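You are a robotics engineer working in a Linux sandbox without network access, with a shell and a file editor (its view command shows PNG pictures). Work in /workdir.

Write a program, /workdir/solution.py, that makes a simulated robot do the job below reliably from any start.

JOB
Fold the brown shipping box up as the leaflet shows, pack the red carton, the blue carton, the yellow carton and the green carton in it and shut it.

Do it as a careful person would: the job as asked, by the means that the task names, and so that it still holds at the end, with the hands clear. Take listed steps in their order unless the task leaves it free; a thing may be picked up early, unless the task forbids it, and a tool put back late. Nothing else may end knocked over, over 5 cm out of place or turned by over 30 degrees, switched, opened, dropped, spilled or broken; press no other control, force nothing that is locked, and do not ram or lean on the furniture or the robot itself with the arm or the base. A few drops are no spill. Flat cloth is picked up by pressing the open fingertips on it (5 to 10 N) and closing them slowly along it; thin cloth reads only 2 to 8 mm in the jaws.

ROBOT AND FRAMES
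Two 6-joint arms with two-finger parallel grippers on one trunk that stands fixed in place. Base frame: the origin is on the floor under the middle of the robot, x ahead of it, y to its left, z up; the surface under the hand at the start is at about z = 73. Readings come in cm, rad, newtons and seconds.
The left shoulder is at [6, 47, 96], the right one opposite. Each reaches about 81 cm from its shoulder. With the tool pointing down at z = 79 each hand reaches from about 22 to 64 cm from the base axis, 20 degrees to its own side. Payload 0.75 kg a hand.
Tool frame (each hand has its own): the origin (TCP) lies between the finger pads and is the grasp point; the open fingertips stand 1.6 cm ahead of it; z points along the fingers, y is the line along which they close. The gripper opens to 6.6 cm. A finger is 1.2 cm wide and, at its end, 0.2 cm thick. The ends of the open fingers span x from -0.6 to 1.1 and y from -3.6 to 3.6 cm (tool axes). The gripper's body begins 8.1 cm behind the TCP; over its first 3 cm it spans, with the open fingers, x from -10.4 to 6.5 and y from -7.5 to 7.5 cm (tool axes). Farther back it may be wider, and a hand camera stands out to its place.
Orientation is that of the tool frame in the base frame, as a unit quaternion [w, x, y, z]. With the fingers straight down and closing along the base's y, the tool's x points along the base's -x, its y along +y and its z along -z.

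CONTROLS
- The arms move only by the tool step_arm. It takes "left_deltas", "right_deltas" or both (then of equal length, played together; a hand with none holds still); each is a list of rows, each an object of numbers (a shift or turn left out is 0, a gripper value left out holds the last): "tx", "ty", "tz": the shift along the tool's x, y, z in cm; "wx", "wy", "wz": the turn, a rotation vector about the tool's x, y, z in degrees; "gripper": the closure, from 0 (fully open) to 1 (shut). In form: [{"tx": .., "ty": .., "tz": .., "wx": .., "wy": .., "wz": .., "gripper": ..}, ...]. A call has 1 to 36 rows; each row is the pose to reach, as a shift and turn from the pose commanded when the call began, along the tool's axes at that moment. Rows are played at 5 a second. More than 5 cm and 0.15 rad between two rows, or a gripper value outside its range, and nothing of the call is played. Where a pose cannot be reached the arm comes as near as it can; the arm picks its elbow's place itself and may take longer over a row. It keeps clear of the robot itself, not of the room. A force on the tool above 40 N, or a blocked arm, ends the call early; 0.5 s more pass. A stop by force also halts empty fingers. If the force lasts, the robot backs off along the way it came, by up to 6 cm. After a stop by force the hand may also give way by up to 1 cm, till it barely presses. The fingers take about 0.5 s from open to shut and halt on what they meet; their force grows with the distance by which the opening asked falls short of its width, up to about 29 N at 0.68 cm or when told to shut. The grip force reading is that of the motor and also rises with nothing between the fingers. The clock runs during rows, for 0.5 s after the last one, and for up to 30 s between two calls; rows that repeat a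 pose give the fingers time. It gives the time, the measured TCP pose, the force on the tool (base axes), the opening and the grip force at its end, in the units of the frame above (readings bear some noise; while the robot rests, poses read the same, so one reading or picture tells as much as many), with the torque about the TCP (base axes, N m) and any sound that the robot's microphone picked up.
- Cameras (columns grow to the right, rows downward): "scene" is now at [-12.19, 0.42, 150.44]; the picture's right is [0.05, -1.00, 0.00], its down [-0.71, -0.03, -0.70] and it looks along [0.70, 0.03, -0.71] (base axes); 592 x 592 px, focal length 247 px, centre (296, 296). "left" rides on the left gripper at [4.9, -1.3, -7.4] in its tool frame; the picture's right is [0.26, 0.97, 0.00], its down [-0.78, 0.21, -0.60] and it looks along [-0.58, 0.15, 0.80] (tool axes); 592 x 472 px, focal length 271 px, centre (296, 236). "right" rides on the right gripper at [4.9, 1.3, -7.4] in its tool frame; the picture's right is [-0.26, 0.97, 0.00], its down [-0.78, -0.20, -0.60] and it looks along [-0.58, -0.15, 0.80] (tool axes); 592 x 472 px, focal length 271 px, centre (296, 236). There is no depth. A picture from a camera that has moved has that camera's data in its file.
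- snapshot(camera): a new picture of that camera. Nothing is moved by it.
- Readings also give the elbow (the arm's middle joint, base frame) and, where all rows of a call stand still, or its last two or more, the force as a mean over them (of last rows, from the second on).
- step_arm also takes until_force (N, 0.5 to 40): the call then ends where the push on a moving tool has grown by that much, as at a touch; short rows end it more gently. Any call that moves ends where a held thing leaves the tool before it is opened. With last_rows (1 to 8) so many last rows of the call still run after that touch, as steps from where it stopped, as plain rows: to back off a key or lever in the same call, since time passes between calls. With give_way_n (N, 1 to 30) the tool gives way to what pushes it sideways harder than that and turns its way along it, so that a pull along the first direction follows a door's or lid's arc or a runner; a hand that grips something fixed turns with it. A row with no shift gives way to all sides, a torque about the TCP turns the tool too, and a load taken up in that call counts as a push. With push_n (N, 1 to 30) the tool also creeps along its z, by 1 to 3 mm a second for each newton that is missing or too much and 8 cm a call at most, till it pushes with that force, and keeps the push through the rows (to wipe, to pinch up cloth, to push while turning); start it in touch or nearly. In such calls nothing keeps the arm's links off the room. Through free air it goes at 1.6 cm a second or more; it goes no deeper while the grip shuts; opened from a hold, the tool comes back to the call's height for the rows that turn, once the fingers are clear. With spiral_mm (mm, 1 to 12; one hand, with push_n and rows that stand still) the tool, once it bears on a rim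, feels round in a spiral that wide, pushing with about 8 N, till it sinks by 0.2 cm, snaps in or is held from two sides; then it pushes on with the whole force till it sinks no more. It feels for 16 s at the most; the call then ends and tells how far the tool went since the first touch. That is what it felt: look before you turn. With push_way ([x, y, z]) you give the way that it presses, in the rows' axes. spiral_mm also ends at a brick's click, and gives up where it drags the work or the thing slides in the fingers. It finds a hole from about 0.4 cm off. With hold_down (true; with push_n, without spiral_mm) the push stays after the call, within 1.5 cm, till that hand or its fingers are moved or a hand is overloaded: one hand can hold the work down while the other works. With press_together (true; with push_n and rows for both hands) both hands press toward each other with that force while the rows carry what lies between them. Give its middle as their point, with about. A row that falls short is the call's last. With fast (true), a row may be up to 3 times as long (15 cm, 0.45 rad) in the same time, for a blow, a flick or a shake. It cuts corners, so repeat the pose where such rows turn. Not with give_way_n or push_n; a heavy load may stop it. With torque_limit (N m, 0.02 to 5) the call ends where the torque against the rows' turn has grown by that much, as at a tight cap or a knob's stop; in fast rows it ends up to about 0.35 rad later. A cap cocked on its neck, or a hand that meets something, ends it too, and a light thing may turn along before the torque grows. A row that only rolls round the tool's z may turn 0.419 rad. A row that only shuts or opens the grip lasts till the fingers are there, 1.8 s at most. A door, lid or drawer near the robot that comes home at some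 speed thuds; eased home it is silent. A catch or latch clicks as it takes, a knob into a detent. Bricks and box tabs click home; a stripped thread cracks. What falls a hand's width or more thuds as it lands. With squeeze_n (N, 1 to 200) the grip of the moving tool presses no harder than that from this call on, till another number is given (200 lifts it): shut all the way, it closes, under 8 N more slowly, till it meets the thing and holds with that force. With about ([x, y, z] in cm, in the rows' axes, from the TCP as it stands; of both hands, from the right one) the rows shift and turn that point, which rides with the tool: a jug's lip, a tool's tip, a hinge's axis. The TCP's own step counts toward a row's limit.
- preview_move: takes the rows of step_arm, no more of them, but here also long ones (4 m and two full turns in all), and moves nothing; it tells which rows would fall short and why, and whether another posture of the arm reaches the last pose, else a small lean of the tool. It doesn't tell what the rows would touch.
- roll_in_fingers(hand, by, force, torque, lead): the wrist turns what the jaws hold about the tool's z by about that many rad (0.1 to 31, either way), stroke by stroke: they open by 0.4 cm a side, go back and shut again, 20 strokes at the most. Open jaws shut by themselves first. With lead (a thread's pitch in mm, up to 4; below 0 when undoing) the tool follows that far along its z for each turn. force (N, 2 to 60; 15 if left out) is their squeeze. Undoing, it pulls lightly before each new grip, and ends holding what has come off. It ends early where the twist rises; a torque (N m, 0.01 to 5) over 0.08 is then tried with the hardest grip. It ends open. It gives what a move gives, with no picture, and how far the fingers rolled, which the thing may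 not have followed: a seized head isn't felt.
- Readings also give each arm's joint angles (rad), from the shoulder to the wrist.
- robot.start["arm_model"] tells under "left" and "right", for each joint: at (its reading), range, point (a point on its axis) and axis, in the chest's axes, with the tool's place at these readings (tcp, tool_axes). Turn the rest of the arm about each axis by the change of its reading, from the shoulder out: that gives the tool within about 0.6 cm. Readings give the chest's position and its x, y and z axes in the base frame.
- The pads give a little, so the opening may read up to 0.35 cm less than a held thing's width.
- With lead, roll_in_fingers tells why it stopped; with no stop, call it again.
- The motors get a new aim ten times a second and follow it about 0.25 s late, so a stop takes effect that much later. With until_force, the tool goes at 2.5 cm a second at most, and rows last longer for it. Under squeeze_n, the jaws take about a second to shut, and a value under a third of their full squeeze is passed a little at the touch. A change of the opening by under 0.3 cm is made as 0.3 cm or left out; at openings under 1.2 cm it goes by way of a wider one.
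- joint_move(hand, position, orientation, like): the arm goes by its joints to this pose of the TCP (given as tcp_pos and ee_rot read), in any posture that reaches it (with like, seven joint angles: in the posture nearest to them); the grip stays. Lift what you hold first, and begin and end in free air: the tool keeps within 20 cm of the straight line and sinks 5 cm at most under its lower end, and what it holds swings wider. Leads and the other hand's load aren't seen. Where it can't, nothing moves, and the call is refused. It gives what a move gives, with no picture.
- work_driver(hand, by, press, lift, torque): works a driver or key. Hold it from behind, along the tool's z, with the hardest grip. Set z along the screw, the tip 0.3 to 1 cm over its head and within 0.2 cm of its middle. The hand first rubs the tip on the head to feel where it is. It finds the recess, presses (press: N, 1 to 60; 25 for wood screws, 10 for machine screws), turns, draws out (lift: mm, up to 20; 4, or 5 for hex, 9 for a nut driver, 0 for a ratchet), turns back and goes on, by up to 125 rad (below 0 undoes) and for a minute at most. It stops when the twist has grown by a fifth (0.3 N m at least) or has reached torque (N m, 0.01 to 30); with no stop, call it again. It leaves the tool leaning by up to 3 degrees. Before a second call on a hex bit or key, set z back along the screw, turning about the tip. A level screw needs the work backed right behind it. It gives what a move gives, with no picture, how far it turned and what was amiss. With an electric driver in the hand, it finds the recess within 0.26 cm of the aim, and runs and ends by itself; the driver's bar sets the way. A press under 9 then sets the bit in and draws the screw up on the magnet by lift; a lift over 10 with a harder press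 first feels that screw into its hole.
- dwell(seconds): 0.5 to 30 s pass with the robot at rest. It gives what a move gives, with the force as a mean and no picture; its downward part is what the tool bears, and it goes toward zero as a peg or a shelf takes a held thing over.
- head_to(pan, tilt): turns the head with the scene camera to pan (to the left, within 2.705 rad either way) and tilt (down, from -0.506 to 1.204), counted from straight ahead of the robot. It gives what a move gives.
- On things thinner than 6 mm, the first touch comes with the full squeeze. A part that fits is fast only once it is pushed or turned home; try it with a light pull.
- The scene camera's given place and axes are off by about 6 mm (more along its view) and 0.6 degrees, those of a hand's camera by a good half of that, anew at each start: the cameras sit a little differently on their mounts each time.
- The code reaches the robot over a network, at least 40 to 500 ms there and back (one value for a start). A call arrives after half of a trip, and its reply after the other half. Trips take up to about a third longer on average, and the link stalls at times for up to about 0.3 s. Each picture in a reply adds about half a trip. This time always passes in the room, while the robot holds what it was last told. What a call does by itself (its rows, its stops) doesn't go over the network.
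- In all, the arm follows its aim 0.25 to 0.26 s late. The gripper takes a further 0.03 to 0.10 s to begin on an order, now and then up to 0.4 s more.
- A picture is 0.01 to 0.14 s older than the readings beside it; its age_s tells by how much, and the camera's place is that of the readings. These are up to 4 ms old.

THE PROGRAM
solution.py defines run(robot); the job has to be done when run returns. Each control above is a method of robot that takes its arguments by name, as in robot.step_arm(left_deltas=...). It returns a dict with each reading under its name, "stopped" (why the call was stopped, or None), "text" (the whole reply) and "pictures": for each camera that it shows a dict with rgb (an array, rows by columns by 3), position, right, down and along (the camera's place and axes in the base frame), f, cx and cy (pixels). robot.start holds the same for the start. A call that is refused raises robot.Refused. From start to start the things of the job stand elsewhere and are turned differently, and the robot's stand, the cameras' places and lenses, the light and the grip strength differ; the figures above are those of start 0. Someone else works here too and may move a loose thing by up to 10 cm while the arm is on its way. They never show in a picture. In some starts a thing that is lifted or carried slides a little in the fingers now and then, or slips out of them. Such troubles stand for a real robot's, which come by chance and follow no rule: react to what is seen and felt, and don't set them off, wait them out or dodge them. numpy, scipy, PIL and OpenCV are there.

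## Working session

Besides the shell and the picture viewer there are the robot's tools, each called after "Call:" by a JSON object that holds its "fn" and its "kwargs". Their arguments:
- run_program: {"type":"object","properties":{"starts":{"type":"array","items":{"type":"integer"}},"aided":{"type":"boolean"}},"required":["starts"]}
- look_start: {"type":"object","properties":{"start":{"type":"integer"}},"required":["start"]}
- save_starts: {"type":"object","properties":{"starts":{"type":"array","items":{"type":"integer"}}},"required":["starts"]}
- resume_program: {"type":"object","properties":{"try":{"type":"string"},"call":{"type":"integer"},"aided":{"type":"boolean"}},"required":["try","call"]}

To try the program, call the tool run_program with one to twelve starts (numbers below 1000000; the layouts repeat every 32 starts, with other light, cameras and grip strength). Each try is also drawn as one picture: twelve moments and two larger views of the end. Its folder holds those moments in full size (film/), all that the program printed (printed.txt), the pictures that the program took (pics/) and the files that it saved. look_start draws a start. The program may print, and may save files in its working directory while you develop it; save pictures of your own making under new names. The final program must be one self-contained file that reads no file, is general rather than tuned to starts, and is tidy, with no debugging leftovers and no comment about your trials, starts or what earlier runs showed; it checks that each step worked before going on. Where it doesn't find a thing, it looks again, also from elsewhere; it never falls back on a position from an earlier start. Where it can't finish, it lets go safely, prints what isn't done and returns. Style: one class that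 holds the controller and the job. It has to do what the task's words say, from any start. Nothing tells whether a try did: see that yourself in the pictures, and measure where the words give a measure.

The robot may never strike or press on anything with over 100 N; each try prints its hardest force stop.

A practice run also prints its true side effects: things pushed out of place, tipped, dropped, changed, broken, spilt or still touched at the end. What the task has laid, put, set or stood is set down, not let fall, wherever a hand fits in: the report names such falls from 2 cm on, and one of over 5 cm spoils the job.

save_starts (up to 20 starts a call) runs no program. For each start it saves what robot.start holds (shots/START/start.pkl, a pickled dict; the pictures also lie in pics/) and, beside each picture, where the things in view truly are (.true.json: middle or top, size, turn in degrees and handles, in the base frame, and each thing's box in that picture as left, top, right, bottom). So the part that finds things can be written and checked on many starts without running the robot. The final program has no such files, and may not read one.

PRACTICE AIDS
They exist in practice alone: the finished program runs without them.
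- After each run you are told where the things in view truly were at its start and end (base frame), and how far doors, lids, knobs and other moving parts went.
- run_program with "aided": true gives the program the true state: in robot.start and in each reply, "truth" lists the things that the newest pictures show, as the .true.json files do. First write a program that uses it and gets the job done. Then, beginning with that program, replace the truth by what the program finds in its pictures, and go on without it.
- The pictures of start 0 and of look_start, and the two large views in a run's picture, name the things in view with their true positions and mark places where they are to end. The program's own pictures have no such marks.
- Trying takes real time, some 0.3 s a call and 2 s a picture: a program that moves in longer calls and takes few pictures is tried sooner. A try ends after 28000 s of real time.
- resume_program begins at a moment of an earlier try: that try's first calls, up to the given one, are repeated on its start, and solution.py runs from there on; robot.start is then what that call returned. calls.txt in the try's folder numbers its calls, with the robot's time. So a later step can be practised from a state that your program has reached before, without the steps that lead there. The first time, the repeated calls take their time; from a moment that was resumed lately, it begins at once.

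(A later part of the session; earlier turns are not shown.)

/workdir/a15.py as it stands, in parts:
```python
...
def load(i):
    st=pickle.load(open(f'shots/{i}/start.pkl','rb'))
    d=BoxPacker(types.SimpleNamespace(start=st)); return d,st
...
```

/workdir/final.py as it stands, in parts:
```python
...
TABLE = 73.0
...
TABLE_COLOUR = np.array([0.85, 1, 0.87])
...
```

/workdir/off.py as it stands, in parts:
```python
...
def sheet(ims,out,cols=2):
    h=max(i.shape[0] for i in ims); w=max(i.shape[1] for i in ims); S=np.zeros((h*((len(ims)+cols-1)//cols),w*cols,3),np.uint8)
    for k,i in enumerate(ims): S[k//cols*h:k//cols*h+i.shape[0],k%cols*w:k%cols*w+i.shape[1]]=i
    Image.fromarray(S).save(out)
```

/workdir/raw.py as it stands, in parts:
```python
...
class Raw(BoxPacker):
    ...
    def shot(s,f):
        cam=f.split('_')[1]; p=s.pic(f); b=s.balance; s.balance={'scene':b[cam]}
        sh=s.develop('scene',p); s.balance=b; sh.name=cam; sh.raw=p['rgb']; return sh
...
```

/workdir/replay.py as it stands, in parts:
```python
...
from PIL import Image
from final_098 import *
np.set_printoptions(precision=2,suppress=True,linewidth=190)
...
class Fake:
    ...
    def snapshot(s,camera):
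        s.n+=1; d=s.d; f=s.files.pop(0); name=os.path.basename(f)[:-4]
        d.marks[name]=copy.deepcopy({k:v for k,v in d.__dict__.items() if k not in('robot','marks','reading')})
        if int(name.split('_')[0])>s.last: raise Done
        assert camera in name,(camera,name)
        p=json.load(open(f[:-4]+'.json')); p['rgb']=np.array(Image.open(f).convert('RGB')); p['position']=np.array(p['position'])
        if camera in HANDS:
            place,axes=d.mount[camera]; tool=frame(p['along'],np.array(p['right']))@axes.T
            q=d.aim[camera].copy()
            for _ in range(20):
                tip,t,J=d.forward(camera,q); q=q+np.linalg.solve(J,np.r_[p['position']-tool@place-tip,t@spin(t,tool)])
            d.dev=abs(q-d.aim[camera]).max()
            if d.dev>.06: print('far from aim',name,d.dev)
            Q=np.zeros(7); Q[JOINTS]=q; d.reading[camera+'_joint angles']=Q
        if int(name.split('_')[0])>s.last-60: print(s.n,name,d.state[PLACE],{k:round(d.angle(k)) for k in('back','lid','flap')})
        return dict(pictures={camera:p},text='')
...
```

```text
truly, parts that move: brown shipping box right back ear turns from 90 (shut) to 0 (open) degrees: 0 at the start, -27.8 to 154.1 on the way, 89.9 at the end; brown shipping box right lid wing turns from 90 (shut) to 0 (open) degrees: 0 at the start, 0 to 164.4 on the way, 91.6 at the end; brown shipping box back wall turns from 90 (shut) to 0 (open) degrees: -0 at the start, -0.9 to 90.5 on the way, 88.5 at the end; brown shipping box lid turns from 90 (shut) to 0 (open) degrees: 0 at the start, -0.3 to 93.7 on the way, 93.7 at the end; brown shipping box right side turns from 90 (shut) to 0 (open) degrees: 0 at the start, 0 to 147.8 on the way, 89.5 at the end; brown shipping box right front ear turns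 from 90 (shut) to 0 (open) degrees: -0 at the start, -27.8 to 153.8 on the way, 89.6 at the end; brown shipping box wall top turns from 90 (shut) to 0 (open) degrees: -0 at the start, -0 to 97 on the way, 88.6 at the end; brown shipping box front wall turns from 90 (shut) to 0 (open) degrees: -0 at the start, -0.1 to 90.5 on the way, 89.4 at the end
The box is folded, packed and shut.

start 215: the program crashed; ended at 1917 s after 760 calls; force stops 0; side effects: none; picture: runs/108_start215/film.png
truly, at the start (base frame, cm): brown shipping box middle [47.8, 15.9, 73.1], turned 167.0 degrees; red carton middle [42.8, 44.7, 74.2], turned 150.0 degrees; brown shipping box inside top [47.8, 15.8, 73.3], turned 167.0 degrees; blue carton middle [57.4, 42.3, 74.2], turned -68.0 degrees; yellow carton middle [44.9, -27.3, 73.9], turned -102.0 degrees; green carton middle [63.7, -24.3, 74.1], turned 155.0 degrees; brown shipping box front wall middle [50.2, 26.2, 73.1], turned to -0.0 degrees (shut 90.0, open 0.0); brown shipping box wall top middle [50.9, 28.9, 73.1], turned to -0.0 degrees (shut 90.0, open 0.0); brown shipping box inner wall middle [51.5, 31.5, 73.1], turned to 0.0 degrees (shut 90.0, open 0.0); brown shipping box right front ear middle [38.5, 29.1, 73.1], turned to -0.0 degrees (shut 90.0, open 0.0); brown shipping box right side middle [36.1, 18.7, 73.1], turned to 0.0 degrees (shut 90.0, open 0.0); brown shipping box left front ear middle [62.0, 23.6, 73.1], turned to -0.0 degrees (shut 90.0, open 0.0); brown shipping box right lid wing middle [32.3, -1.9, 73.1], turned to 0.0 degrees (shut 90.0, open 0.0); brown shipping box left side middle [59.5, 13.2, 73.1], turned to 0.0 degrees (shut 90.0, open 0.0); brown shipping box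 right back ear middle [33.7, 8.4, 73.1], turned to 0.0 degrees (shut 90.0, open 0.0); brown shipping box back wall middle [45.4, 5.6, 73.1], turned to -0.0 degrees (shut 90.0, open 0.0)
truly, at the end (base frame, cm): brown shipping box middle [39.2, 19.9, 73.1], turned -177.0 degrees; red carton middle [42.4, 22.3, 74.5], turned -86.0 degrees; brown shipping box inside top [39.2, 19.8, 73.3], turned -177.0 degrees; blue carton middle [36.3, 22.0, 74.5], turned 3.0 degrees; yellow carton middle [43.6, 17.9, 74.2], turned 18.0 degrees; green carton middle [35.9, 17.1, 74.4], turned -9.0 degrees; brown shipping box wall top middle [38.8, 27.8, 78.0], turned to 88.1 degrees (shut 90.0, open 0.0); brown shipping box front wall middle [38.7, 28.1, 75.6], turned to 89.4 degrees (shut 90.0, open 0.0); brown shipping box inner wall middle [38.8, 27.4, 75.6], turned to 91.0 degrees (shut 90.0, open 0.0); brown shipping box right side middle [29.5, 19.4, 75.6], turned to 89.2 degrees (shut 90.0, open 0.0); brown shipping box right back ear middle [32.6, 11.9, 75.6], turned to 93.9 degrees (shut 90.0, open 0.0); brown shipping box left side middle [48.9, 20.5, 75.6], turned to 89.1 degrees (shut 90.0, open 0.0); brown shipping box right lid wing middle [31.0, 5.4, 82.0], turned to 95.8 degrees (shut 90.0, open 0.0); brown shipping box lid flap middle [40.1, 3.0, 89.6], turned to 65.7 degrees (shut 90.0, open 0.0); brown shipping box left back ear middle [46.6, 12.7, 75.6], turned to 93.8 degrees (shut 90.0, open 0.0); brown shipping box back wall middle [39.8, 9.4, 73.5], turned to 9.5 degrees (shut 90.0, open 0.0)
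truly, parts that move: brown shipping box front wall turns from 90 (shut) to 0 (open) degrees: -0 at the start, -0.1 to 90.2 on the way, 89.4 at the end; brown shipping box wall top turns from 90 (shut) to 0 (open) degrees: -0 at the start, -0 to 97.6 on the way, 88.1 at the end; brown shipping box inner wall turns from 90 (shut) to 0 (open) degrees: 0 at the start, 0 to 109.7 on the way, 91 at the end; brown shipping box right front ear turns from 90 (shut) to 0 (open) degrees: -0 at the start, -29.2 to 153.3 on the way, 89.6 at the end; brown shipping box right side turns from 90 (shut) to 0 (open) degrees: 0 at the start, 0 to 148.5 on the way, 89.2 at the end; brown shipping box left front ear turns from 90 (shut) to 0 (open) degrees: -0 at the start, -26.3 to 152.7 on the way, 89.6 at the end; brown shipping box right lid wing turns from 90 (shut) to 0 (open) degrees: 0 at the start, 0 to 172 on the way, 95.8 at the end; brown shipping box left side turns from 90 (shut) to 0 (open) degrees: 0 at the start, -0.1 to 147.1 on the way, 89.1 at the end
shutting the lid: the box is not where it was
Traceback (most recent call last):
  File "solution.py", line 1817, in run
    BoxPacker(robot).work()
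    ~~~~~~~~~~~~~~~~~~~~~^^
  File "solution.py", line 1804, in work
    self.until(name, lambda: finished, lambda: finished.append(stage()), tries=2)
    ~~~~~~~~~~^^^^^^^^^^^^^^^^^^^^^^^^^^^^^^^^^^^^^^^^^^^^^^^^^^^^^^^^^^^^^^^^^^^
  File "solution.py", line 1024, in until
    step()
    ~~~~^^
  File "solution.py", line 1804, in <lambda>
    self.until(name, lambda: finished, lambda: finished.append(stage()), tries=2)
                                                               ~~~~~^^
  File "solution.py", line 1788, in shut
    self.until("shutting the lid", lambda: self.slope() > 174,
    ~~~~~~~~~~^^^^^^^^^^^^^^^^^^^^^^^^^^^^^^^^^^^^^^^^^^^^^^^^
  File "solution.py", line 1019, in until
    self.recover(*creases)
    ~~~~~~~~~~~~^^^^^^^^^^
  File "solution.py", line 1032, in recover
    self.observe("scene", span=16)
    ~~~~~~~~~~~~^^^^^^^^^^^^^^^^^^
  File "solution.py", line 850, in observe
    return self.measure(self.snap(camera), *creases, span=span)
           ~~~~~~~~~~~~^^^^^^^^^^^^^^^^^^^^^^^^^^^^^^^^^^^^^^^^
  File "solution.py", line 842, in measure
    fit = max(fits, key=lambda fit: fit.support - 2 * fit.conflict)
ValueError: max() iterable argument is empty

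start 217: the program ran to its end; ended at 2987 s after 1256 calls; force stops 5, the hardest at 59 N; side effects: none; picture: runs/108_start217/film.png
truly, at the start (base frame, cm): brown shipping box middle [33.3, -10.3, 73.1], turned -167.0 degrees; red carton middle [27.6, 36.7, 74.2], turned 128.0 degrees; brown shipping box inside top [33.4, -10.4, 73.3], turned -167.0 degrees; blue carton middle [40.2, 16.7, 74.2], turned 78.0 degrees; yellow carton middle [27.1, -48.2, 73.9], turned 104.0 degrees; green carton middle [52.6, -44.4, 74.1], turned 17.0 degrees; brown shipping box inner wall middle [29.6, 5.3, 73.1], turned to 0.0 degrees (shut 90.0, open 0.0); brown shipping box wall top middle [30.3, 2.7, 73.1], turned to -0.0 degrees (shut 90.0, open 0.0); brown shipping box front wall middle [30.9, 0.0, 73.1], turned to -0.0 degrees (shut 90.0, open 0.0); brown shipping box left front ear middle [42.6, 3.0, 73.1], turned to -0.0 degrees (shut 90.0, open 0.0); brown shipping box lid middle [38.1, -30.3, 73.1], turned to 0.0 degrees (shut 90.0, open 0.0); brown shipping box back wall middle [35.8, -20.6, 73.1], turned to -0.0 degrees (shut 90.0, open 0.0); brown shipping box left side middle [45.1, -7.5, 73.1], turned to 0.0 degrees (shut 90.0, open 0.0); brown shipping box left lid wing middle [48.9, -28.1, 73.1], turned to 0.0 degrees (shut 90.0, open 0.0); brown shipping box lid flap middle [40.3, -39.7, 73.1], turned to 0.0 degrees (shut 90.0, open 0.0); brown shipping box right lid wing middle [27.4, -33.2, 73.1], turned to 0.0 degrees (shut 90.0, open 0.0)
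truly, at the end (base frame, cm): brown shipping box middle [39.0, 29.6, 73.1], turned 160.0 degrees; red carton middle [42.4, 26.9, 74.5], turned -109.0 degrees; brown shipping box inside top [39.0, 29.4, 73.3], turned 160.0 degrees; blue carton middle [35.9, 29.4, 74.5], turned 150.0 degrees; yellow carton middle [41.6, 23.0, 74.2], turned 161.0 degrees; green carton middle [34.1, 26.2, 74.4], turned 143.0 degrees; brown shipping box right lid wing middle [25.9, 20.5, 82.8], turned to 86.2 degrees (shut 90.0, open 0.0); brown shipping box lid flap middle [33.8, 15.2, 90.9], turned to 55.0 degrees (shut 90.0, open 0.0); brown shipping box right side middle [29.9, 32.9, 75.6], turned to 89.2 degrees (shut 90.0, open 0.0); brown shipping box right back ear middle [29.8, 24.6, 75.6], turned to 90.5 degrees (shut 90.0, open 0.0); brown shipping box wall top middle [41.7, 37.0, 78.0], turned to 89.5 degrees (shut 90.0, open 0.0); brown shipping box lid middle [34.1, 15.8, 82.0], turned to 57.7 degrees (shut 90.0, open 0.0); brown shipping box inner wall middle [41.5, 36.6, 75.6], turned to 89.7 degrees (shut 90.0, open 0.0); brown shipping box front wall middle [41.8, 37.3, 75.6], turned to 89.4 degrees (shut 90.0, open 0.0); brown shipping box back wall middle [35.5, 19.8, 73.9], turned to 17.6 degrees (shut 90.0, open 0.0); brown shipping box left lid wing middle [43.2, 14.3, 82.8], turned to 93.8 degrees (shut 90.0, open 0.0)
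truly, parts that move: brown shipping box inner wall turns from 90 (shut) to 0 (open) degrees: 0 at the start, 0 to 104.9 on the way, 89.7 at the end; brown shipping box wall top turns from 90 (shut) to 0 (open) degrees: -0 at the start, -0 to 97.4 on the way, 89.5 at the end; brown shipping box front wall turns from 90 (shut) to 0 (open) degrees: -0 at the start, -0.1 to 90.4 on the way, 89.4 at the end; brown shipping box left front ear turns from 90 (shut) to 0 (open) degrees: -0 at the start, -26 to 153.1 on the way, 89.6 at the end; brown shipping box lid turns from 90 (shut) to 0 (open) degrees: 0 at the start, -2 to 102.3 on the way, 57.7 at the end; brown shipping box back wall turns from 90 (shut) to 0 (open) degrees: -0 at the start, -0.7 to 90.5 on the way, 17.6 at the end; brown shipping box left side turns from 90 (shut) to 0 (open) degrees: 0 at the start, 0 to 145.8 on the way, 89.4 at the end; brown shipping box left lid wing turns from 90 (shut) to 0 (open) degrees: 0 at the start, 0 to 169.2 on the way, 93.8 at the end
moving the box: the box is not where it was
moving the box: the box is not where it was
moving the box: the box is not where it was
moving the box: stopped in row 4 (left hand): the force on the tool passed its limit at 51 N (the readings are from after the stop); the commanded pose is now the measured one
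moving the box: the box is not where it was
moving the box: the box is not where it was
moving the box: the box is not where it was
moving the box: the box is not where it was
moving the box: the box is not where it was
moving the box: the box is not where it was
shutting the lid: moving the box did not succeed
shutting the lid: the lid is not seen
shutting the lid: shutting the lid did not succeed
shutting the lid: stopped in row 2 (left hand): the force on the tool passed its limit at 40 N (the readings are from after the stop); the commanded pose is now the measured one
shutting the lid: stopped in row 4 (left hand): the force on the tool passed its limit at 40 N (the readings are from after the stop); the commanded pose is now the measured one
shutting the lid: stopped in row 31 (left hand): the force on the tool passed its limit at 59 N (the readings are from after the stop); the commanded pose is now the measured one
shutting the lid: stopped in row 2 (left hand): the force on the tool passed its limit at 40 N (the readings are from after the stop); the commanded pose is now the measured one
shutting the lid: shutting the lid did not succeed
Stopped, as shutting the lid did not succeed. Not done: shutting the lid.

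start 219: the program ran to its end; ended at 1662 s after 705 calls; force stops 1, the hardest at 40 N; side effects: none; picture: runs/108_start219/film.png
truly, at the start (base frame, cm): brown shipping box middle [42.0, 5.3, 73.1], turned -173.0 degrees; red carton middle [27.8, 31.9, 74.2], turned 52.0 degrees; brown shipping box inside top [42.0, 5.1, 73.3], turned -173.0 degrees; blue carton middle [64.8, 32.8, 74.2], turned -36.0 degrees; yellow carton middle [49.4, -34.1, 73.9], turned -43.0 degrees; green carton middle [45.2, -47.0, 74.1], turned -29.0 degrees; brown shipping box right front ear middle [28.7, 14.4, 73.1], turned to -0.0 degrees (shut 90.0, open 0.0); brown shipping box right lid wing middle [33.7, -16.9, 73.1], turned to 0.0 degrees (shut 90.0, open 0.0); brown shipping box right side middle [30.0, 3.8, 73.1], turned to 0.0 degrees (shut 90.0, open 0.0); brown shipping box front wall middle [40.7, 15.8, 73.1], turned to -0.0 degrees (shut 90.0, open 0.0); brown shipping box wall top middle [40.3, 18.5, 73.1], turned to -0.0 degrees (shut 90.0, open 0.0); brown shipping box right back ear middle [31.4, -6.7, 73.1], turned to 0.0 degrees (shut 90.0, open 0.0); brown shipping box inner wall middle [40.0, 21.2, 73.1], turned to 0.0 degrees (shut 90.0, open 0.0); brown shipping box lid middle [44.6, -15.2, 73.1], turned to 0.0 degrees (shut 90.0, open 0.0); brown shipping box back wall middle [43.4, -5.2, 73.1], turned to -0.0 degrees (shut 90.0, open 0.0); brown shipping box lid flap middle [45.8, -24.7, 73.1], turned to 0.0 degrees (shut 90.0, open 0.0)
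truly, at the end (base frame, cm): brown shipping box inside top [39.7, 15.1, 73.3], turned -178.0 degrees; brown shipping box wall top middle [39.4, 23.2, 78.0], turned to 89.7 degrees (shut 90.0, open 0.0); brown shipping box front wall middle [39.4, 23.5, 75.6], turned to 89.4 degrees (shut 90.0, open 0.0); brown shipping box inner wall middle [39.4, 22.8, 75.6], turned to 89.4 degrees (shut 90.0, open 0.0); brown shipping box lid flap middle [39.4, 22.4, 75.3], turned to 87.0 degrees (shut 90.0, open 0.0); brown shipping box right side middle [30.0, 14.9, 75.6], turned to 89.5 degrees (shut 90.0, open 0.0); brown shipping box right lid wing middle [30.6, 14.6, 75.8], turned to 93.8 degrees (shut 90.0, open 0.0); brown shipping box lid middle [39.7, 14.8, 77.6], turned to 93.1 degrees (shut 90.0, open 0.0); brown shipping box left side middle [49.4, 15.7, 75.6], turned to 89.5 degrees (shut 90.0, open 0.0); brown shipping box back wall middle [40.0, 7.1, 75.6], turned to 89.4 degrees (shut 90.0, open 0.0)
truly, parts that move: brown shipping box right front ear turns from 90 (shut) to 0 (open) degrees: -0 at the start, -37 to 153.4 on the way, 89.6 at the end; brown shipping box right lid wing turns from 90 (shut) to 0 (open) degrees: 0 at the start, 0 to 167.8 on the way, 93.8 at the end; brown shipping box right side turns from 90 (shut) to 0 (open) degrees: 0 at the start, 0 to 150.5 on the way, 89.5 at the end; brown shipping box front wall turns from 90 (shut) to 0 (open) degrees: -0 at the start, -0.1 to 90.6 on the way, 89.4 at the end; brown shipping box wall top turns from 90 (shut) to 0 (open) degrees: -0 at the start, -0 to 97.6 on the way, 89.7 at the end; brown shipping box right back ear turns from 90 (shut) to 0 (open) degrees: 0 at the start, -37.5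 to 153.9 on the way, 89.8 at the end; brown shipping box inner wall turns from 90 (shut) to 0 (open) degrees: 0 at the start, 0 to 107.1 on the way, 89.4 at the end; brown shipping box lid turns from 90 (shut) to 0 (open) degrees: 0 at the start, -0.6 to 93.1 on the way, 93.1 at the end
raising the near wall: stopped in row 12 (left hand): the force on the tool passed its limit at 40 N (the readings are from after the stop); the commanded pose is now the measured one
rolling the front wall: the box is not where it was
The box is folded, packed and shut.
```

```bash
cd /workdir; cp final_098.py solution.py; for n in 199 204 215 217; do echo $n; ls runs/108_start$n/pics/*.png | wc -l; done; cat sh.py | head -30; cat raw.py | head -20; nproc
```

```text
199
130
204
24
215
168
217
261
import sys
from off import *
ims=[]
for n in sys.argv[2:]:
    f=glob.glob(f'runs/{sys.argv[1]}/pics/{int(n):03d}_*.png')[0]; im=np.array(Image.open(f).convert('RGB')); im=(im[60:414,100:544] if 'scene' in f else cv2.resize(im,(444,354))).copy()
    cv2.putText(im,os.path.basename(f)[:-4],(5,20),0,.6,(255,0,255),2); ims.append(im)
sheet(ims,'v.png',4)
"""Look at pictures of an unaided run by the camera data in their json files."""
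from off import *
class Raw(BoxPacker):
    def __init__(s,run):
        s.dir=f'/workdir/runs/{run}/pics/'; s.state=np.zeros(len(FIRST_DOUBT)); s.mirror=1
        s.balance={n:s.white_balance(s.pic('000_'+n)) for n in ('scene','left','right')}
    def pic(s,f):
        p=json.load(open(s.dir+f+'.json')); p['rgb']=np.array(Image.open(s.dir+f+'.png').convert('RGB')); p['position']=np.array(p['position']); return p
    def shot(s,f):
        cam=f.split('_')[1]; p=s.pic(f); b=s.balance; s.balance={'scene':b[cam]}
        sh=s.develop('scene',p); s.balance=b; sh.name=cam; sh.raw=p['rgb']; return sh
    def view(s,shot,state):
        t=copy.copy(shot); t.name='scene'; return BoxPacker.view(s,t,state)
2
```

Call:
{"fn": "save_starts", "kwargs": {"starts": [199,204,215,217]}}

```text
shots/199: start.pkl, pics/000_scene.true.json, pics/000_right.true.json, pics/000_left.true.json
shots/204: start.pkl, pics/000_scene.true.json, pics/000_right.true.json, pics/000_left.true.json
shots/215: start.pkl, pics/000_scene.true.json, pics/000_right.true.json, pics/000_left.true.json
shots/217: start.pkl, pics/000_scene.true.json, pics/000_right.true.json, pics/000_left.true.json
```

View /workdir/runs/108_start204/film.png

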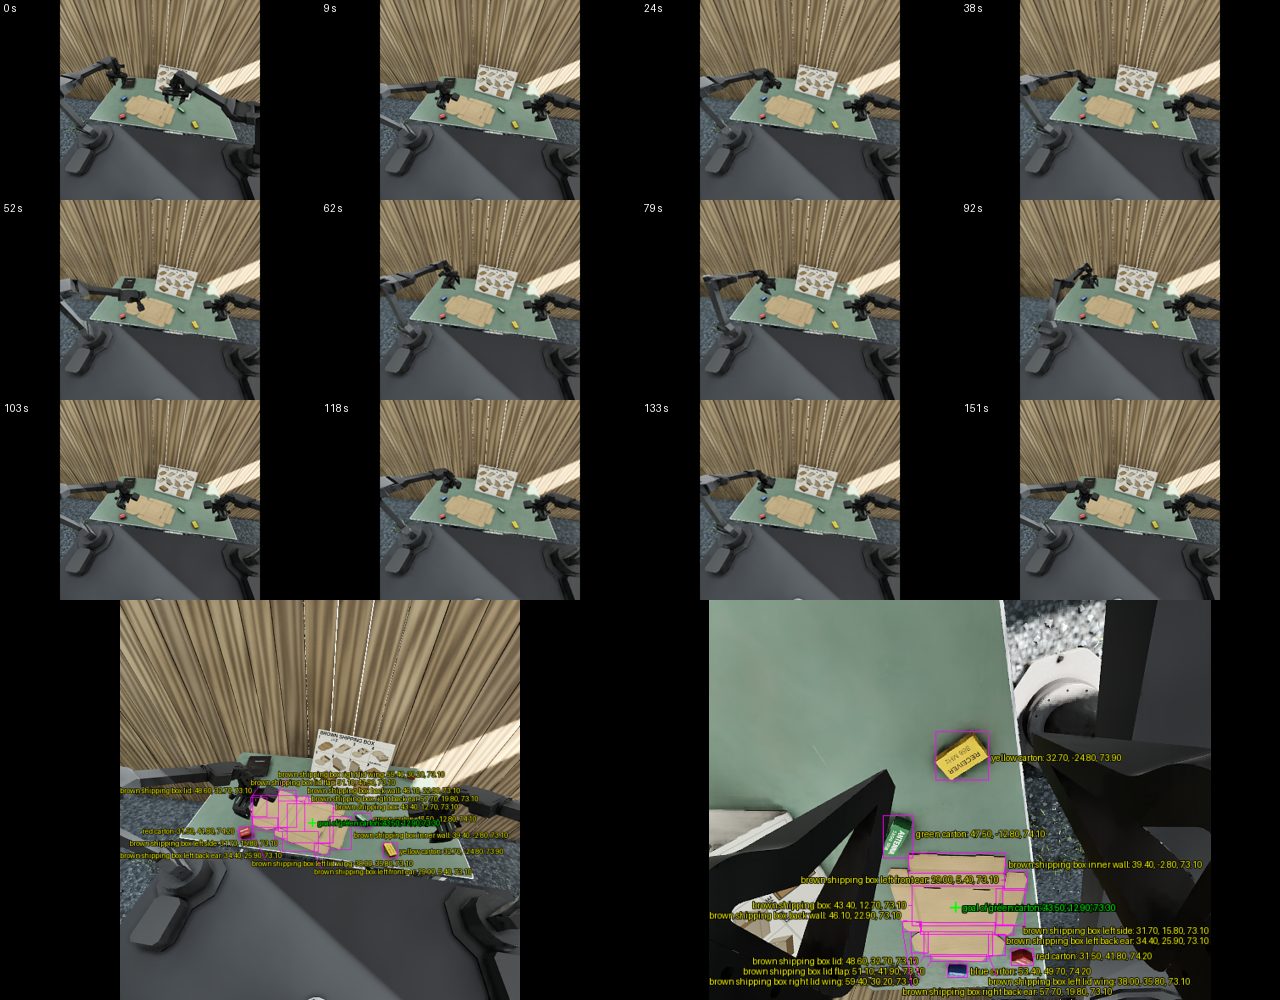

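```bash
cd /workdir && sed -i 's/from final_098 import/from final_108 import/; s/s.last-60/s.last-int(os.environ.get("BACK",60))/' replay.py && sed -i "s/{k:round(d.angle(k)) for k in('back','lid','flap')})/d.mirror,{k:round(d.angle(k)) for k in os.environ.get('ANG','back,lid,flap').split(',')},flush=True)/" replay.py; for n in 199 215 217; do ls runs/108_start$n/pics/*.png | sed 's/.*\///' | sort -n | tail -1; done
export OMP_NUM_THREADS=1 OPENBLAS_NUM_THREADS=1
(ANG=front,top,inner BACK=250 python3 replay.py 199 108_start199 999 > r199.txt 2>&1 &)
(BACK=9999 python3 replay.py 204 108_start204 999 > r204.txt 2>&1; BACK=500 python3 replay.py 215 108_start215 999 > r215.txt 2>&1;  BACK=500 python3 replay.py 217 108_start217 999 > r217.txt 2>&1) > /dev/null 2>&1 &
sleep 25; head -12 r204.txt
```

```text
524_scene.png
818_scene.png
1311_left.png
5 006_scene [0. 0. 0.] 1 {'back': 0, 'lid': 0, 'flap': 0}
7 009_left [ 43.45 -12.4  194.82] -1 {'back': 0, 'lid': 0, 'flap': 0}
9 012_left [ 43.45 -12.4  194.82] -1 {'back': 0, 'lid': 0, 'flap': 0}
11 015_left [ 43.45 -12.4  194.82] -1 {'back': 0, 'lid': 0, 'flap': 0}
13 018_left [ 43.45 -12.4  194.82] -1 {'back': 0, 'lid': 0, 'flap': 0}
15 021_left [ 43.45 -12.4  194.82] -1 {'back': 0, 'lid': 0, 'flap': 0}
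17 024_left [ 43.45 -12.4  194.82] -1 {'back': 0, 'lid': 0, 'flap': 0}
19 026_scene [0. 0. 0.] -1 {'back': 0, 'lid': 0, 'flap': 0}
21 029_left [ 43.45 -12.46 194.83] -1 {'back': 0, 'lid': 0, 'flap': 0}
23 032_left [ 43.45 -12.46 194.83] -1 {'back': 0, 'lid': 0, 'flap': 0}
25 035_left [ 43.45 -12.46 194.83] -1 {'back': 0, 'lid': 0, 'flap': 0}
27 038_left [ 43.45 -12.46 194.83] -1 {'back': 0, 'lid': 0, 'flap': 0}
```

View /workdir/runs/108_start199/film.png

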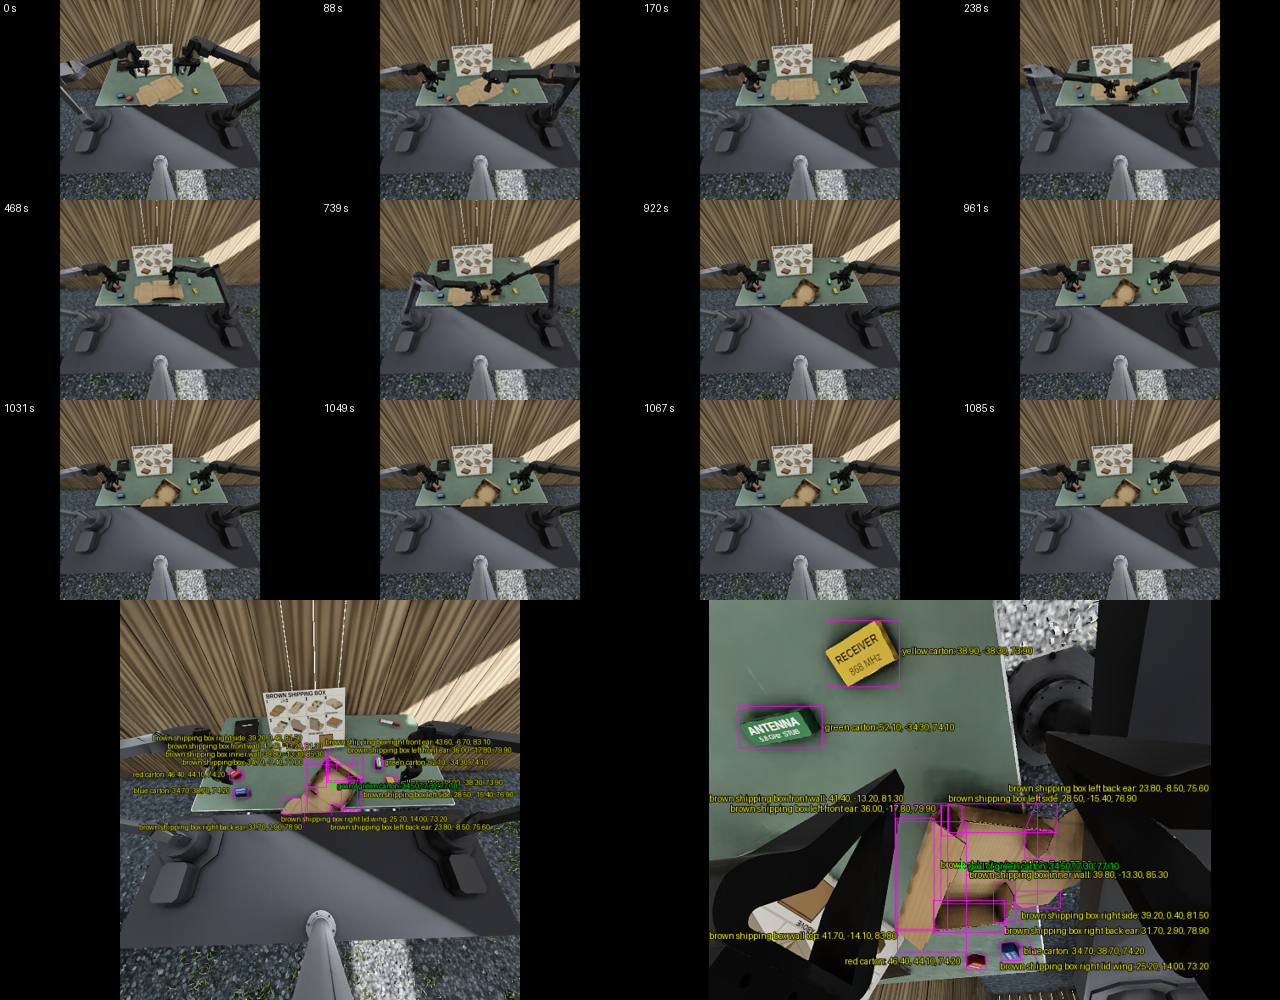

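```bash
cd /workdir && export OMP_NUM_THREADS=1 OPENBLAS_NUM_THREADS=1; cat r199.txt | cut -c1-110; grep -n "def develop" -B22 -A32 final.py; python3 sh.py 108_start204 2 9 12 15 18 21 24 1 2>&1 | tail -2; ls runs/108_start204/pics | head -8
```

```text
561-
562-    def camera_mount(self, hand):
563-        picture = self.robot.start["pictures"][hand]
564-        tip, tool = self.forward(hand, self.joints(hand))[:2]
565-        return (picture["position"] - tip) @ tool, tool.T @ frame(picture["along"], np.array(picture["right"]))
566-
567-    @staticmethod
568-    def white_balance(picture):
569-        """Gains that give the table, the least red of the large surfaces in view, its usual green."""
570-        table = np.array([(x, y, TABLE) for x in range(28, 58) for y in range(-45, 46)]) - picture["position"]
571-        local = table @ np.column_stack([picture["right"], picture["down"], picture["along"]])
572-        centre = np.array([picture["cx"], picture["cy"]])
573-        pixels = local[:, :2] / np.maximum(local[:, 2:], 1) * picture["f"]
574-        columns, rows = (pixels[(abs(pixels) < centre - 1).all(1)] + centre).astype(int).T
575-        colours = cv2.blur(picture["rgb"], (5, 5))[rows, columns].astype(float)
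576-        colours = colours[abs(colours.sum(1) - 350) < 200]
577-        tints = colours / np.maximum(colours[:, 1:2], 1)
578-        tints = tints[(abs(tints[:, 0] - 0.87) < 0.27) & (tints[:, 0] * tints[:, 2] < 0.88)]
579-        if len(tints) < 50:
580-            return np.ones(3)
581-        return TABLE_COLOUR / np.median(tints[tints[:, 0] < 1.16 * np.percentile(tints[:, 0], 15)], 0)
582-
583:    def develop(self, name, picture):
584-        """A picture with what is needed to measure in it.
585-
586-        Its card image is 1 on card, -1 on the table and 0 where sunlight leaves no colour to tell by.
587-        """
588-        raw = cv2.GaussianBlur(picture["rgb"].astype(np.float32), (0, 0), 0.7)
589-        rgb = (raw + (self.balance[name] - 1) * np.interp(raw, (0, 160, 255), (0, 160, 0))).astype(np.float32)
590-        (red, green, blue), total = rgb.transpose(2, 0, 1), rgb.sum(2)
591-        hue = (red - green + np.interp(total, (540, 700), (0, 0.25)) * (red - blue)) / (total + 30)
592-        card = np.clip(hue * np.interp(total, (480, 600, 680), (20, 45, 100)), -1.3, 1.3).astype(np.float32)
593-        card[(card < 0) & (raw[..., 0] > max(212, 0.96 * np.percentile(raw[..., 0], 99.9)))] = 0
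594-        shot = SimpleNamespace(name=name, rgb=rgb, card=card, f=picture["f"],
595-                               centre=np.array([picture["cx"], picture["cy"]]) - 0.5)
596-        if name == "scene":
597-            shot.mount = np.array(picture["position"]), frame(picture["along"], np.array(picture["right"]))
598-            return shot
599-        shot.mount, shot.joints, shot.gap = self.mount[name], self.joints(name), self.width(name)
600-        tip, tool = self.forward(name, shot.joints + self.state[OFFSET[name]])[:2]
601-        view, fingers = self.view(shot, self.state), np.zeros(total.shape, np.uint8)
602-        for side in (1, -1):
603-            pixels = view.project(tip + ((FINGER + shot.gap / 2 * Y) * [1, side, 1]) @ tool.T)
604-            cv2.fillConvexPoly(fingers, cv2.convexHull(pixels.astype(np.int32)), 1)
605-        shot.card[cv2.dilate(fingers, np.ones((7, 7))) > 0] = 0
606-        return shot
607-
608-    def snap(self, name):
609-        return self.develop(name, self.ask("snapshot", camera=name)["pictures"][name])
610-
611-    def view(self, shot, state):
612-        """Where the camera was, and the twist by which each unknown moves it."""
613-        (place, axes), twists = shot.mount, np.zeros((len(state), 6))
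614-        if shot.name in HANDS:
615-            tip, tool, jacobian = self.forward(shot.name, shot.joints + state[OFFSET[shot.name]])
      ~~~~~~~~~~~~~~~~~~~~~~~~~~~~~~~~~~~~~~~~~~~~~~~~~~~~~~~~^^^
IndexError: list index out of range
000_left.json
000_left.png
000_right.json
000_right.png
000_scene.json
000_scene.png
006_scene.json
006_scene.png
```

```bash
cd /workdir && export OMP_NUM_THREADS=1 OPENBLAS_NUM_THREADS=1; cat > a35.py <<'EOF'
from raw import *
r=Raw('108_start204'); print(r.balance)
ims=[]
for f in ('000_left','009_left','012_left','018_left'):
    sh=r.shot(f); ims.append(cv2.resize(sh.raw,(370,295)))
for f in ('000_left','009_left','012_left','018_left'):
    sh=r.shot(f); ims.append(cv2.resize(np.dstack([((sh.card+1.3)*98).astype(np.uint8)]*3),(370,295)))
sheet(ims,'v.png',4)
EOF
python3 a35.py; cat r199.txt | cut -c1-110
```

```text
{'scene': array([1.04, 1.  , 0.98]), 'left': array([0.8, 1. , 1.1]), 'right': array([1.  , 1.  , 1.02])}
```

View /workdir/v.png

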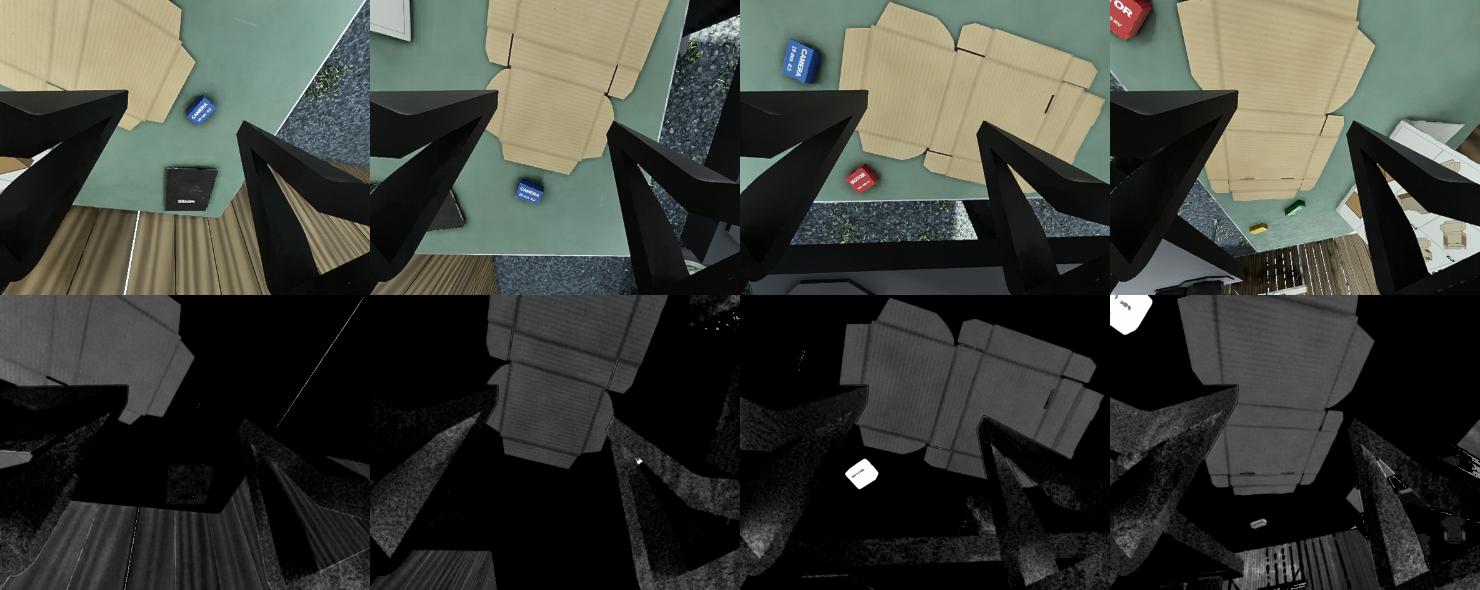

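```bash
cd /workdir && export OMP_NUM_THREADS=1 OPENBLAS_NUM_THREADS=1; cat > a36.py <<'EOF'
from off import *
def wb(picture,xr,yr,pc):
    table = np.array([(x, y, TABLE) for x in range(*xr) for y in range(-yr, yr+1)]) - picture["position"]
    local = table @ np.column_stack([picture["right"], picture["down"], picture["along"]])
    centre = np.array([picture["cx"], picture["cy"]])
    pixels = local[:, :2] / np.maximum(local[:, 2:], 1) * picture["f"]
    columns, rows = (pixels[(abs(pixels) < centre - 1).all(1)] + centre).astype(int).T
    colours = cv2.blur(picture["rgb"], (5, 5))[rows, columns].astype(float)
    colours = colours[abs(colours.sum(1) - 350) < 200]
    tints = colours / np.maximum(colours[:, 1:2], 1)
    tints = tints[(abs(tints[:, 0] - 0.87) < 0.27) & (tints[:, 0] * tints[:, 2] < 0.88)]
    if len(tints) < 50: return np.ones(3),0
    k=tints[:, 0] < 1.16 * np.percentile(tints[:, 0], pc)
    return TABLE_COLOUR / np.median(tints[k], 0),k.mean()
R=[]
for f in sorted(glob.glob('shots/*/start.pkl')):
    s=pickle.load(open(f,'rb'))
    for c,p in s['pictures'].items():
        a,sa=wb(p,(28,58),45,15); b,sb=wb(p,(28,64),60,10)
        R.append((a[0],b[0],sa,sb))
        if abs(a-b).max()>.025 or sa<.35 or sb<.5: print(f.split('/')[1],c,a.round(2),b.round(2),round(sa,2),round(sb,2))
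R=np.array(R); print(len(R),R.min(0),R.max(0))
EOF
python3 a36.py | tail -30; cat r199.txt | cut -c1-110; cat r215.txt | tail -32 | cut -c1-110
```

```text
1019 right [0.98 1.   0.95] [1.   1.   0.95] 0.29 0.49
1036 left [1.04 1.   1.07] [1.03 1.   1.06] 0.21 0.46
1038 right [0.98 1.   0.94] [1.02 1.   0.94] 0.93 0.93
1041 right [1.04 1.   1.02] [1.04 1.   1.02] 0.33 0.38
12 left [1.04 1.   0.98] [1.04 1.   0.97] 0.22 0.55
2002 right [1.05 1.   0.97] [1.05 1.   0.97] 0.38 0.49
2028 left [1.05 1.   0.95] [1.05 1.   0.94] 0.21 0.58
2039 scene [1.07 1.   0.94] [1.08 1.   0.94] 0.35 0.48
2039 right [1.01 1.   0.95] [1.07 1.   0.95] 0.23 0.32
2039 left [1.08 1.   0.95] [1.08 1.   0.95] 0.28 0.38
204 left [0.8 1.  1.1] [1.07 1.   0.96] 1.0 0.5
2056 left [1.09 1.   0.96] [1.09 1.   0.96] 0.33 0.48
23 left [1.06 1.   0.98] [1.06 1.   0.98] 0.35 0.48
26 scene [0.92 1.   1.01] [0.94 1.   1.01] 0.9 0.93
26 left [1.04 1.   1.  ] [1.04 1.   0.99] 0.33 0.6
30 right [1.08 1.   0.95] [1.08 1.   0.95] 0.32 0.48
471 [0.8  0.82 0.21 0.32] [1.24 1.23 1.   1.  ]
far from aim 199_right 0.33720101961146187
rolling the front wall: the box is not where it was
rolling the front wall: the box is not seen
rolling the front wall: the box is not seen
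folding the far wing: the box is not where it was
far from aim 474_right 46.6115876561381
477_right [-2.45 -0.06 -0.06  5.93  0.92  0.18  0.44  0.44 -0.16 -0.29 -0.86  3.37]
Traceback (most recent call last):
  File "/workdir/replay.py", line 51, in <module>
    try: d.work()
         ~~~~~~^^
  File "/workdir/final_108.py", line 1804, in work
    self.until(name, lambda: finished, lambda: finished.append(stage()), tries=2)
    ~~~~~~~~~~^^^^^^^^^^^^^^^^^^^^^^^^^^^^^^^^^^^^^^^^^^^^^^^^^^^^^^^^^^^^^^^^^^^
  File "/workdir/final_108.py", line 1024, in until
    step()
    ~~~~^^
  File "/workdir/final_108.py", line 1804, in <lambda>
    self.until(name, lambda: finished, lambda: finished.append(stage()), tries=2)
                                                               ~~~~~^^
  File "/workdir/final_108.py", line 1781, in fold_lid_panels
    self.until(f"folding the {name}", lambda: self.angle(name) > 45, partial(self.fold_in_air, name),
    ~~~~~~~~~~^^^^^^^^^^^^^^^^^^^^^^^^^^^^^^^^^^^^^^^^^^^^^^^^^^^^^^^^^^^^^^^^^^^^^^^^^^^^^^^^^^^^^^^
  File "/workdir/final_108.py", line 1019, in until
    self.recover(*creases)
    ~~~~~~~~~~~~^^^^^^^^^^
  File "/workdir/final_108.py", line 1033, in recover
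    self.survey(self.fore, *creases, y=4)
    ~~~~~~~~~~~^^^^^^^^^^^^^^^^^^^^^^^^^^
  File "/workdir/final_108.py", line 866, in survey
    self.observe("scene", *creases, span=16)
    ~~~~~~~~~~~~^^^^^^^^^^^^^^^^^^^^^^^^^^^^
  File "/workdir/final_108.py", line 850, in observe
    return self.measure(self.snap(camera), *creases, span=span)
                        ~~~~~~~~~^^^^^^^^
  File "/workdir/final_108.py", line 609, in snap
    return self.develop(name, self.ask("snapshot", camera=name)["pictures"][name])
                              ~~~~~~~~^^^^^^^^^^^^^^^^^^^^^^^^^
  File "/workdir/final_108.py", line 272, in ask
    reply = getattr(self.robot, control)(**arguments)
  File "/workdir/replay.py", line 28, in snapshot
    assert camera in name,(camera,name)
           ^^^^^^^^^^^^^^
AssertionError: ('scene', '477_right')
    self.bring(spot, 2.5)
    ~~~~~~~~~~^^^^^^^^^^^
  File "/workdir/final_108.py", line 1144, in bring
    self.until("moving the box", lambda: self.is_at(spot, slack), step, tries=7)
    ~~~~~~~~~~^^^^^^^^^^^^^^^^^^^^^^^^^^^^^^^^^^^^^^^^^^^^^^^^^^^^^^^^^^^^^^^^^^
  File "/workdir/final_108.py", line 1024, in until
    step()
    ~~~~^^
  File "/workdir/final_108.py", line 1139, in step
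    self.carry(spot)
    ~~~~~~~~~~^^^^^^
  File "/workdir/final_108.py", line 1127, in carry
    self.grip_near_wall(3, lambda grip: [self.carried(grip, spot), moved(self.carried(grip, spot), 6 * Z)])
    ~~~~~~~~~~~~~~~~~~~^^^^^^^^^^^^^^^^^^^^^^^^^^^^^^^^^^^^^^^^^^^^^^^^^^^^^^^^^^^^^^^^^^^^^^^^^^^^^^^^^^^^
  File "/workdir/final_108.py", line 1077, in grip_near_wall
    self.grip_wall(self.rear, np.array([HALF_LENGTH - 0.3, y, CARD / 2]), Y, WALL_LEANS, further)
    ~~~~~~~~~~~~~~^^^^^^^^^^^^^^^^^^^^^^^^^^^^^^^^^^^^^^^^^^^^^^^^^^^^^^^^^^^^^^^^^^^^^^^^^^^^^^^
  File "/workdir/final_108.py", line 1071, in grip_wall
    hover, pose = way(self.approach(hand, way, styles(*leans), 0.14))[:2]
                      ~~~~~~~~~~~~~^^^^^^^^^^^^^^^^^^^^^^^^^^^^^^^^^
  File "/workdir/final_108.py", line 886, in approach
    fit = self.match_box(self.snap(camera), self.state.copy())
                         ~~~~~~~~~^^^^^^^^
  File "/workdir/final_108.py", line 609, in snap
    return self.develop(name, self.ask("snapshot", camera=name)["pictures"][name])
                              ~~~~~~~~^^^^^^^^^^^^^^^^^^^^^^^^^
  File "/workdir/final_108.py", line 272, in ask
    reply = getattr(self.robot, control)(**arguments)
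  File "/workdir/replay.py", line 28, in snapshot
    assert camera in name,(camera,name)
           ^^^^^^^^^^^^^^
AssertionError: ('right', '297_left')
```

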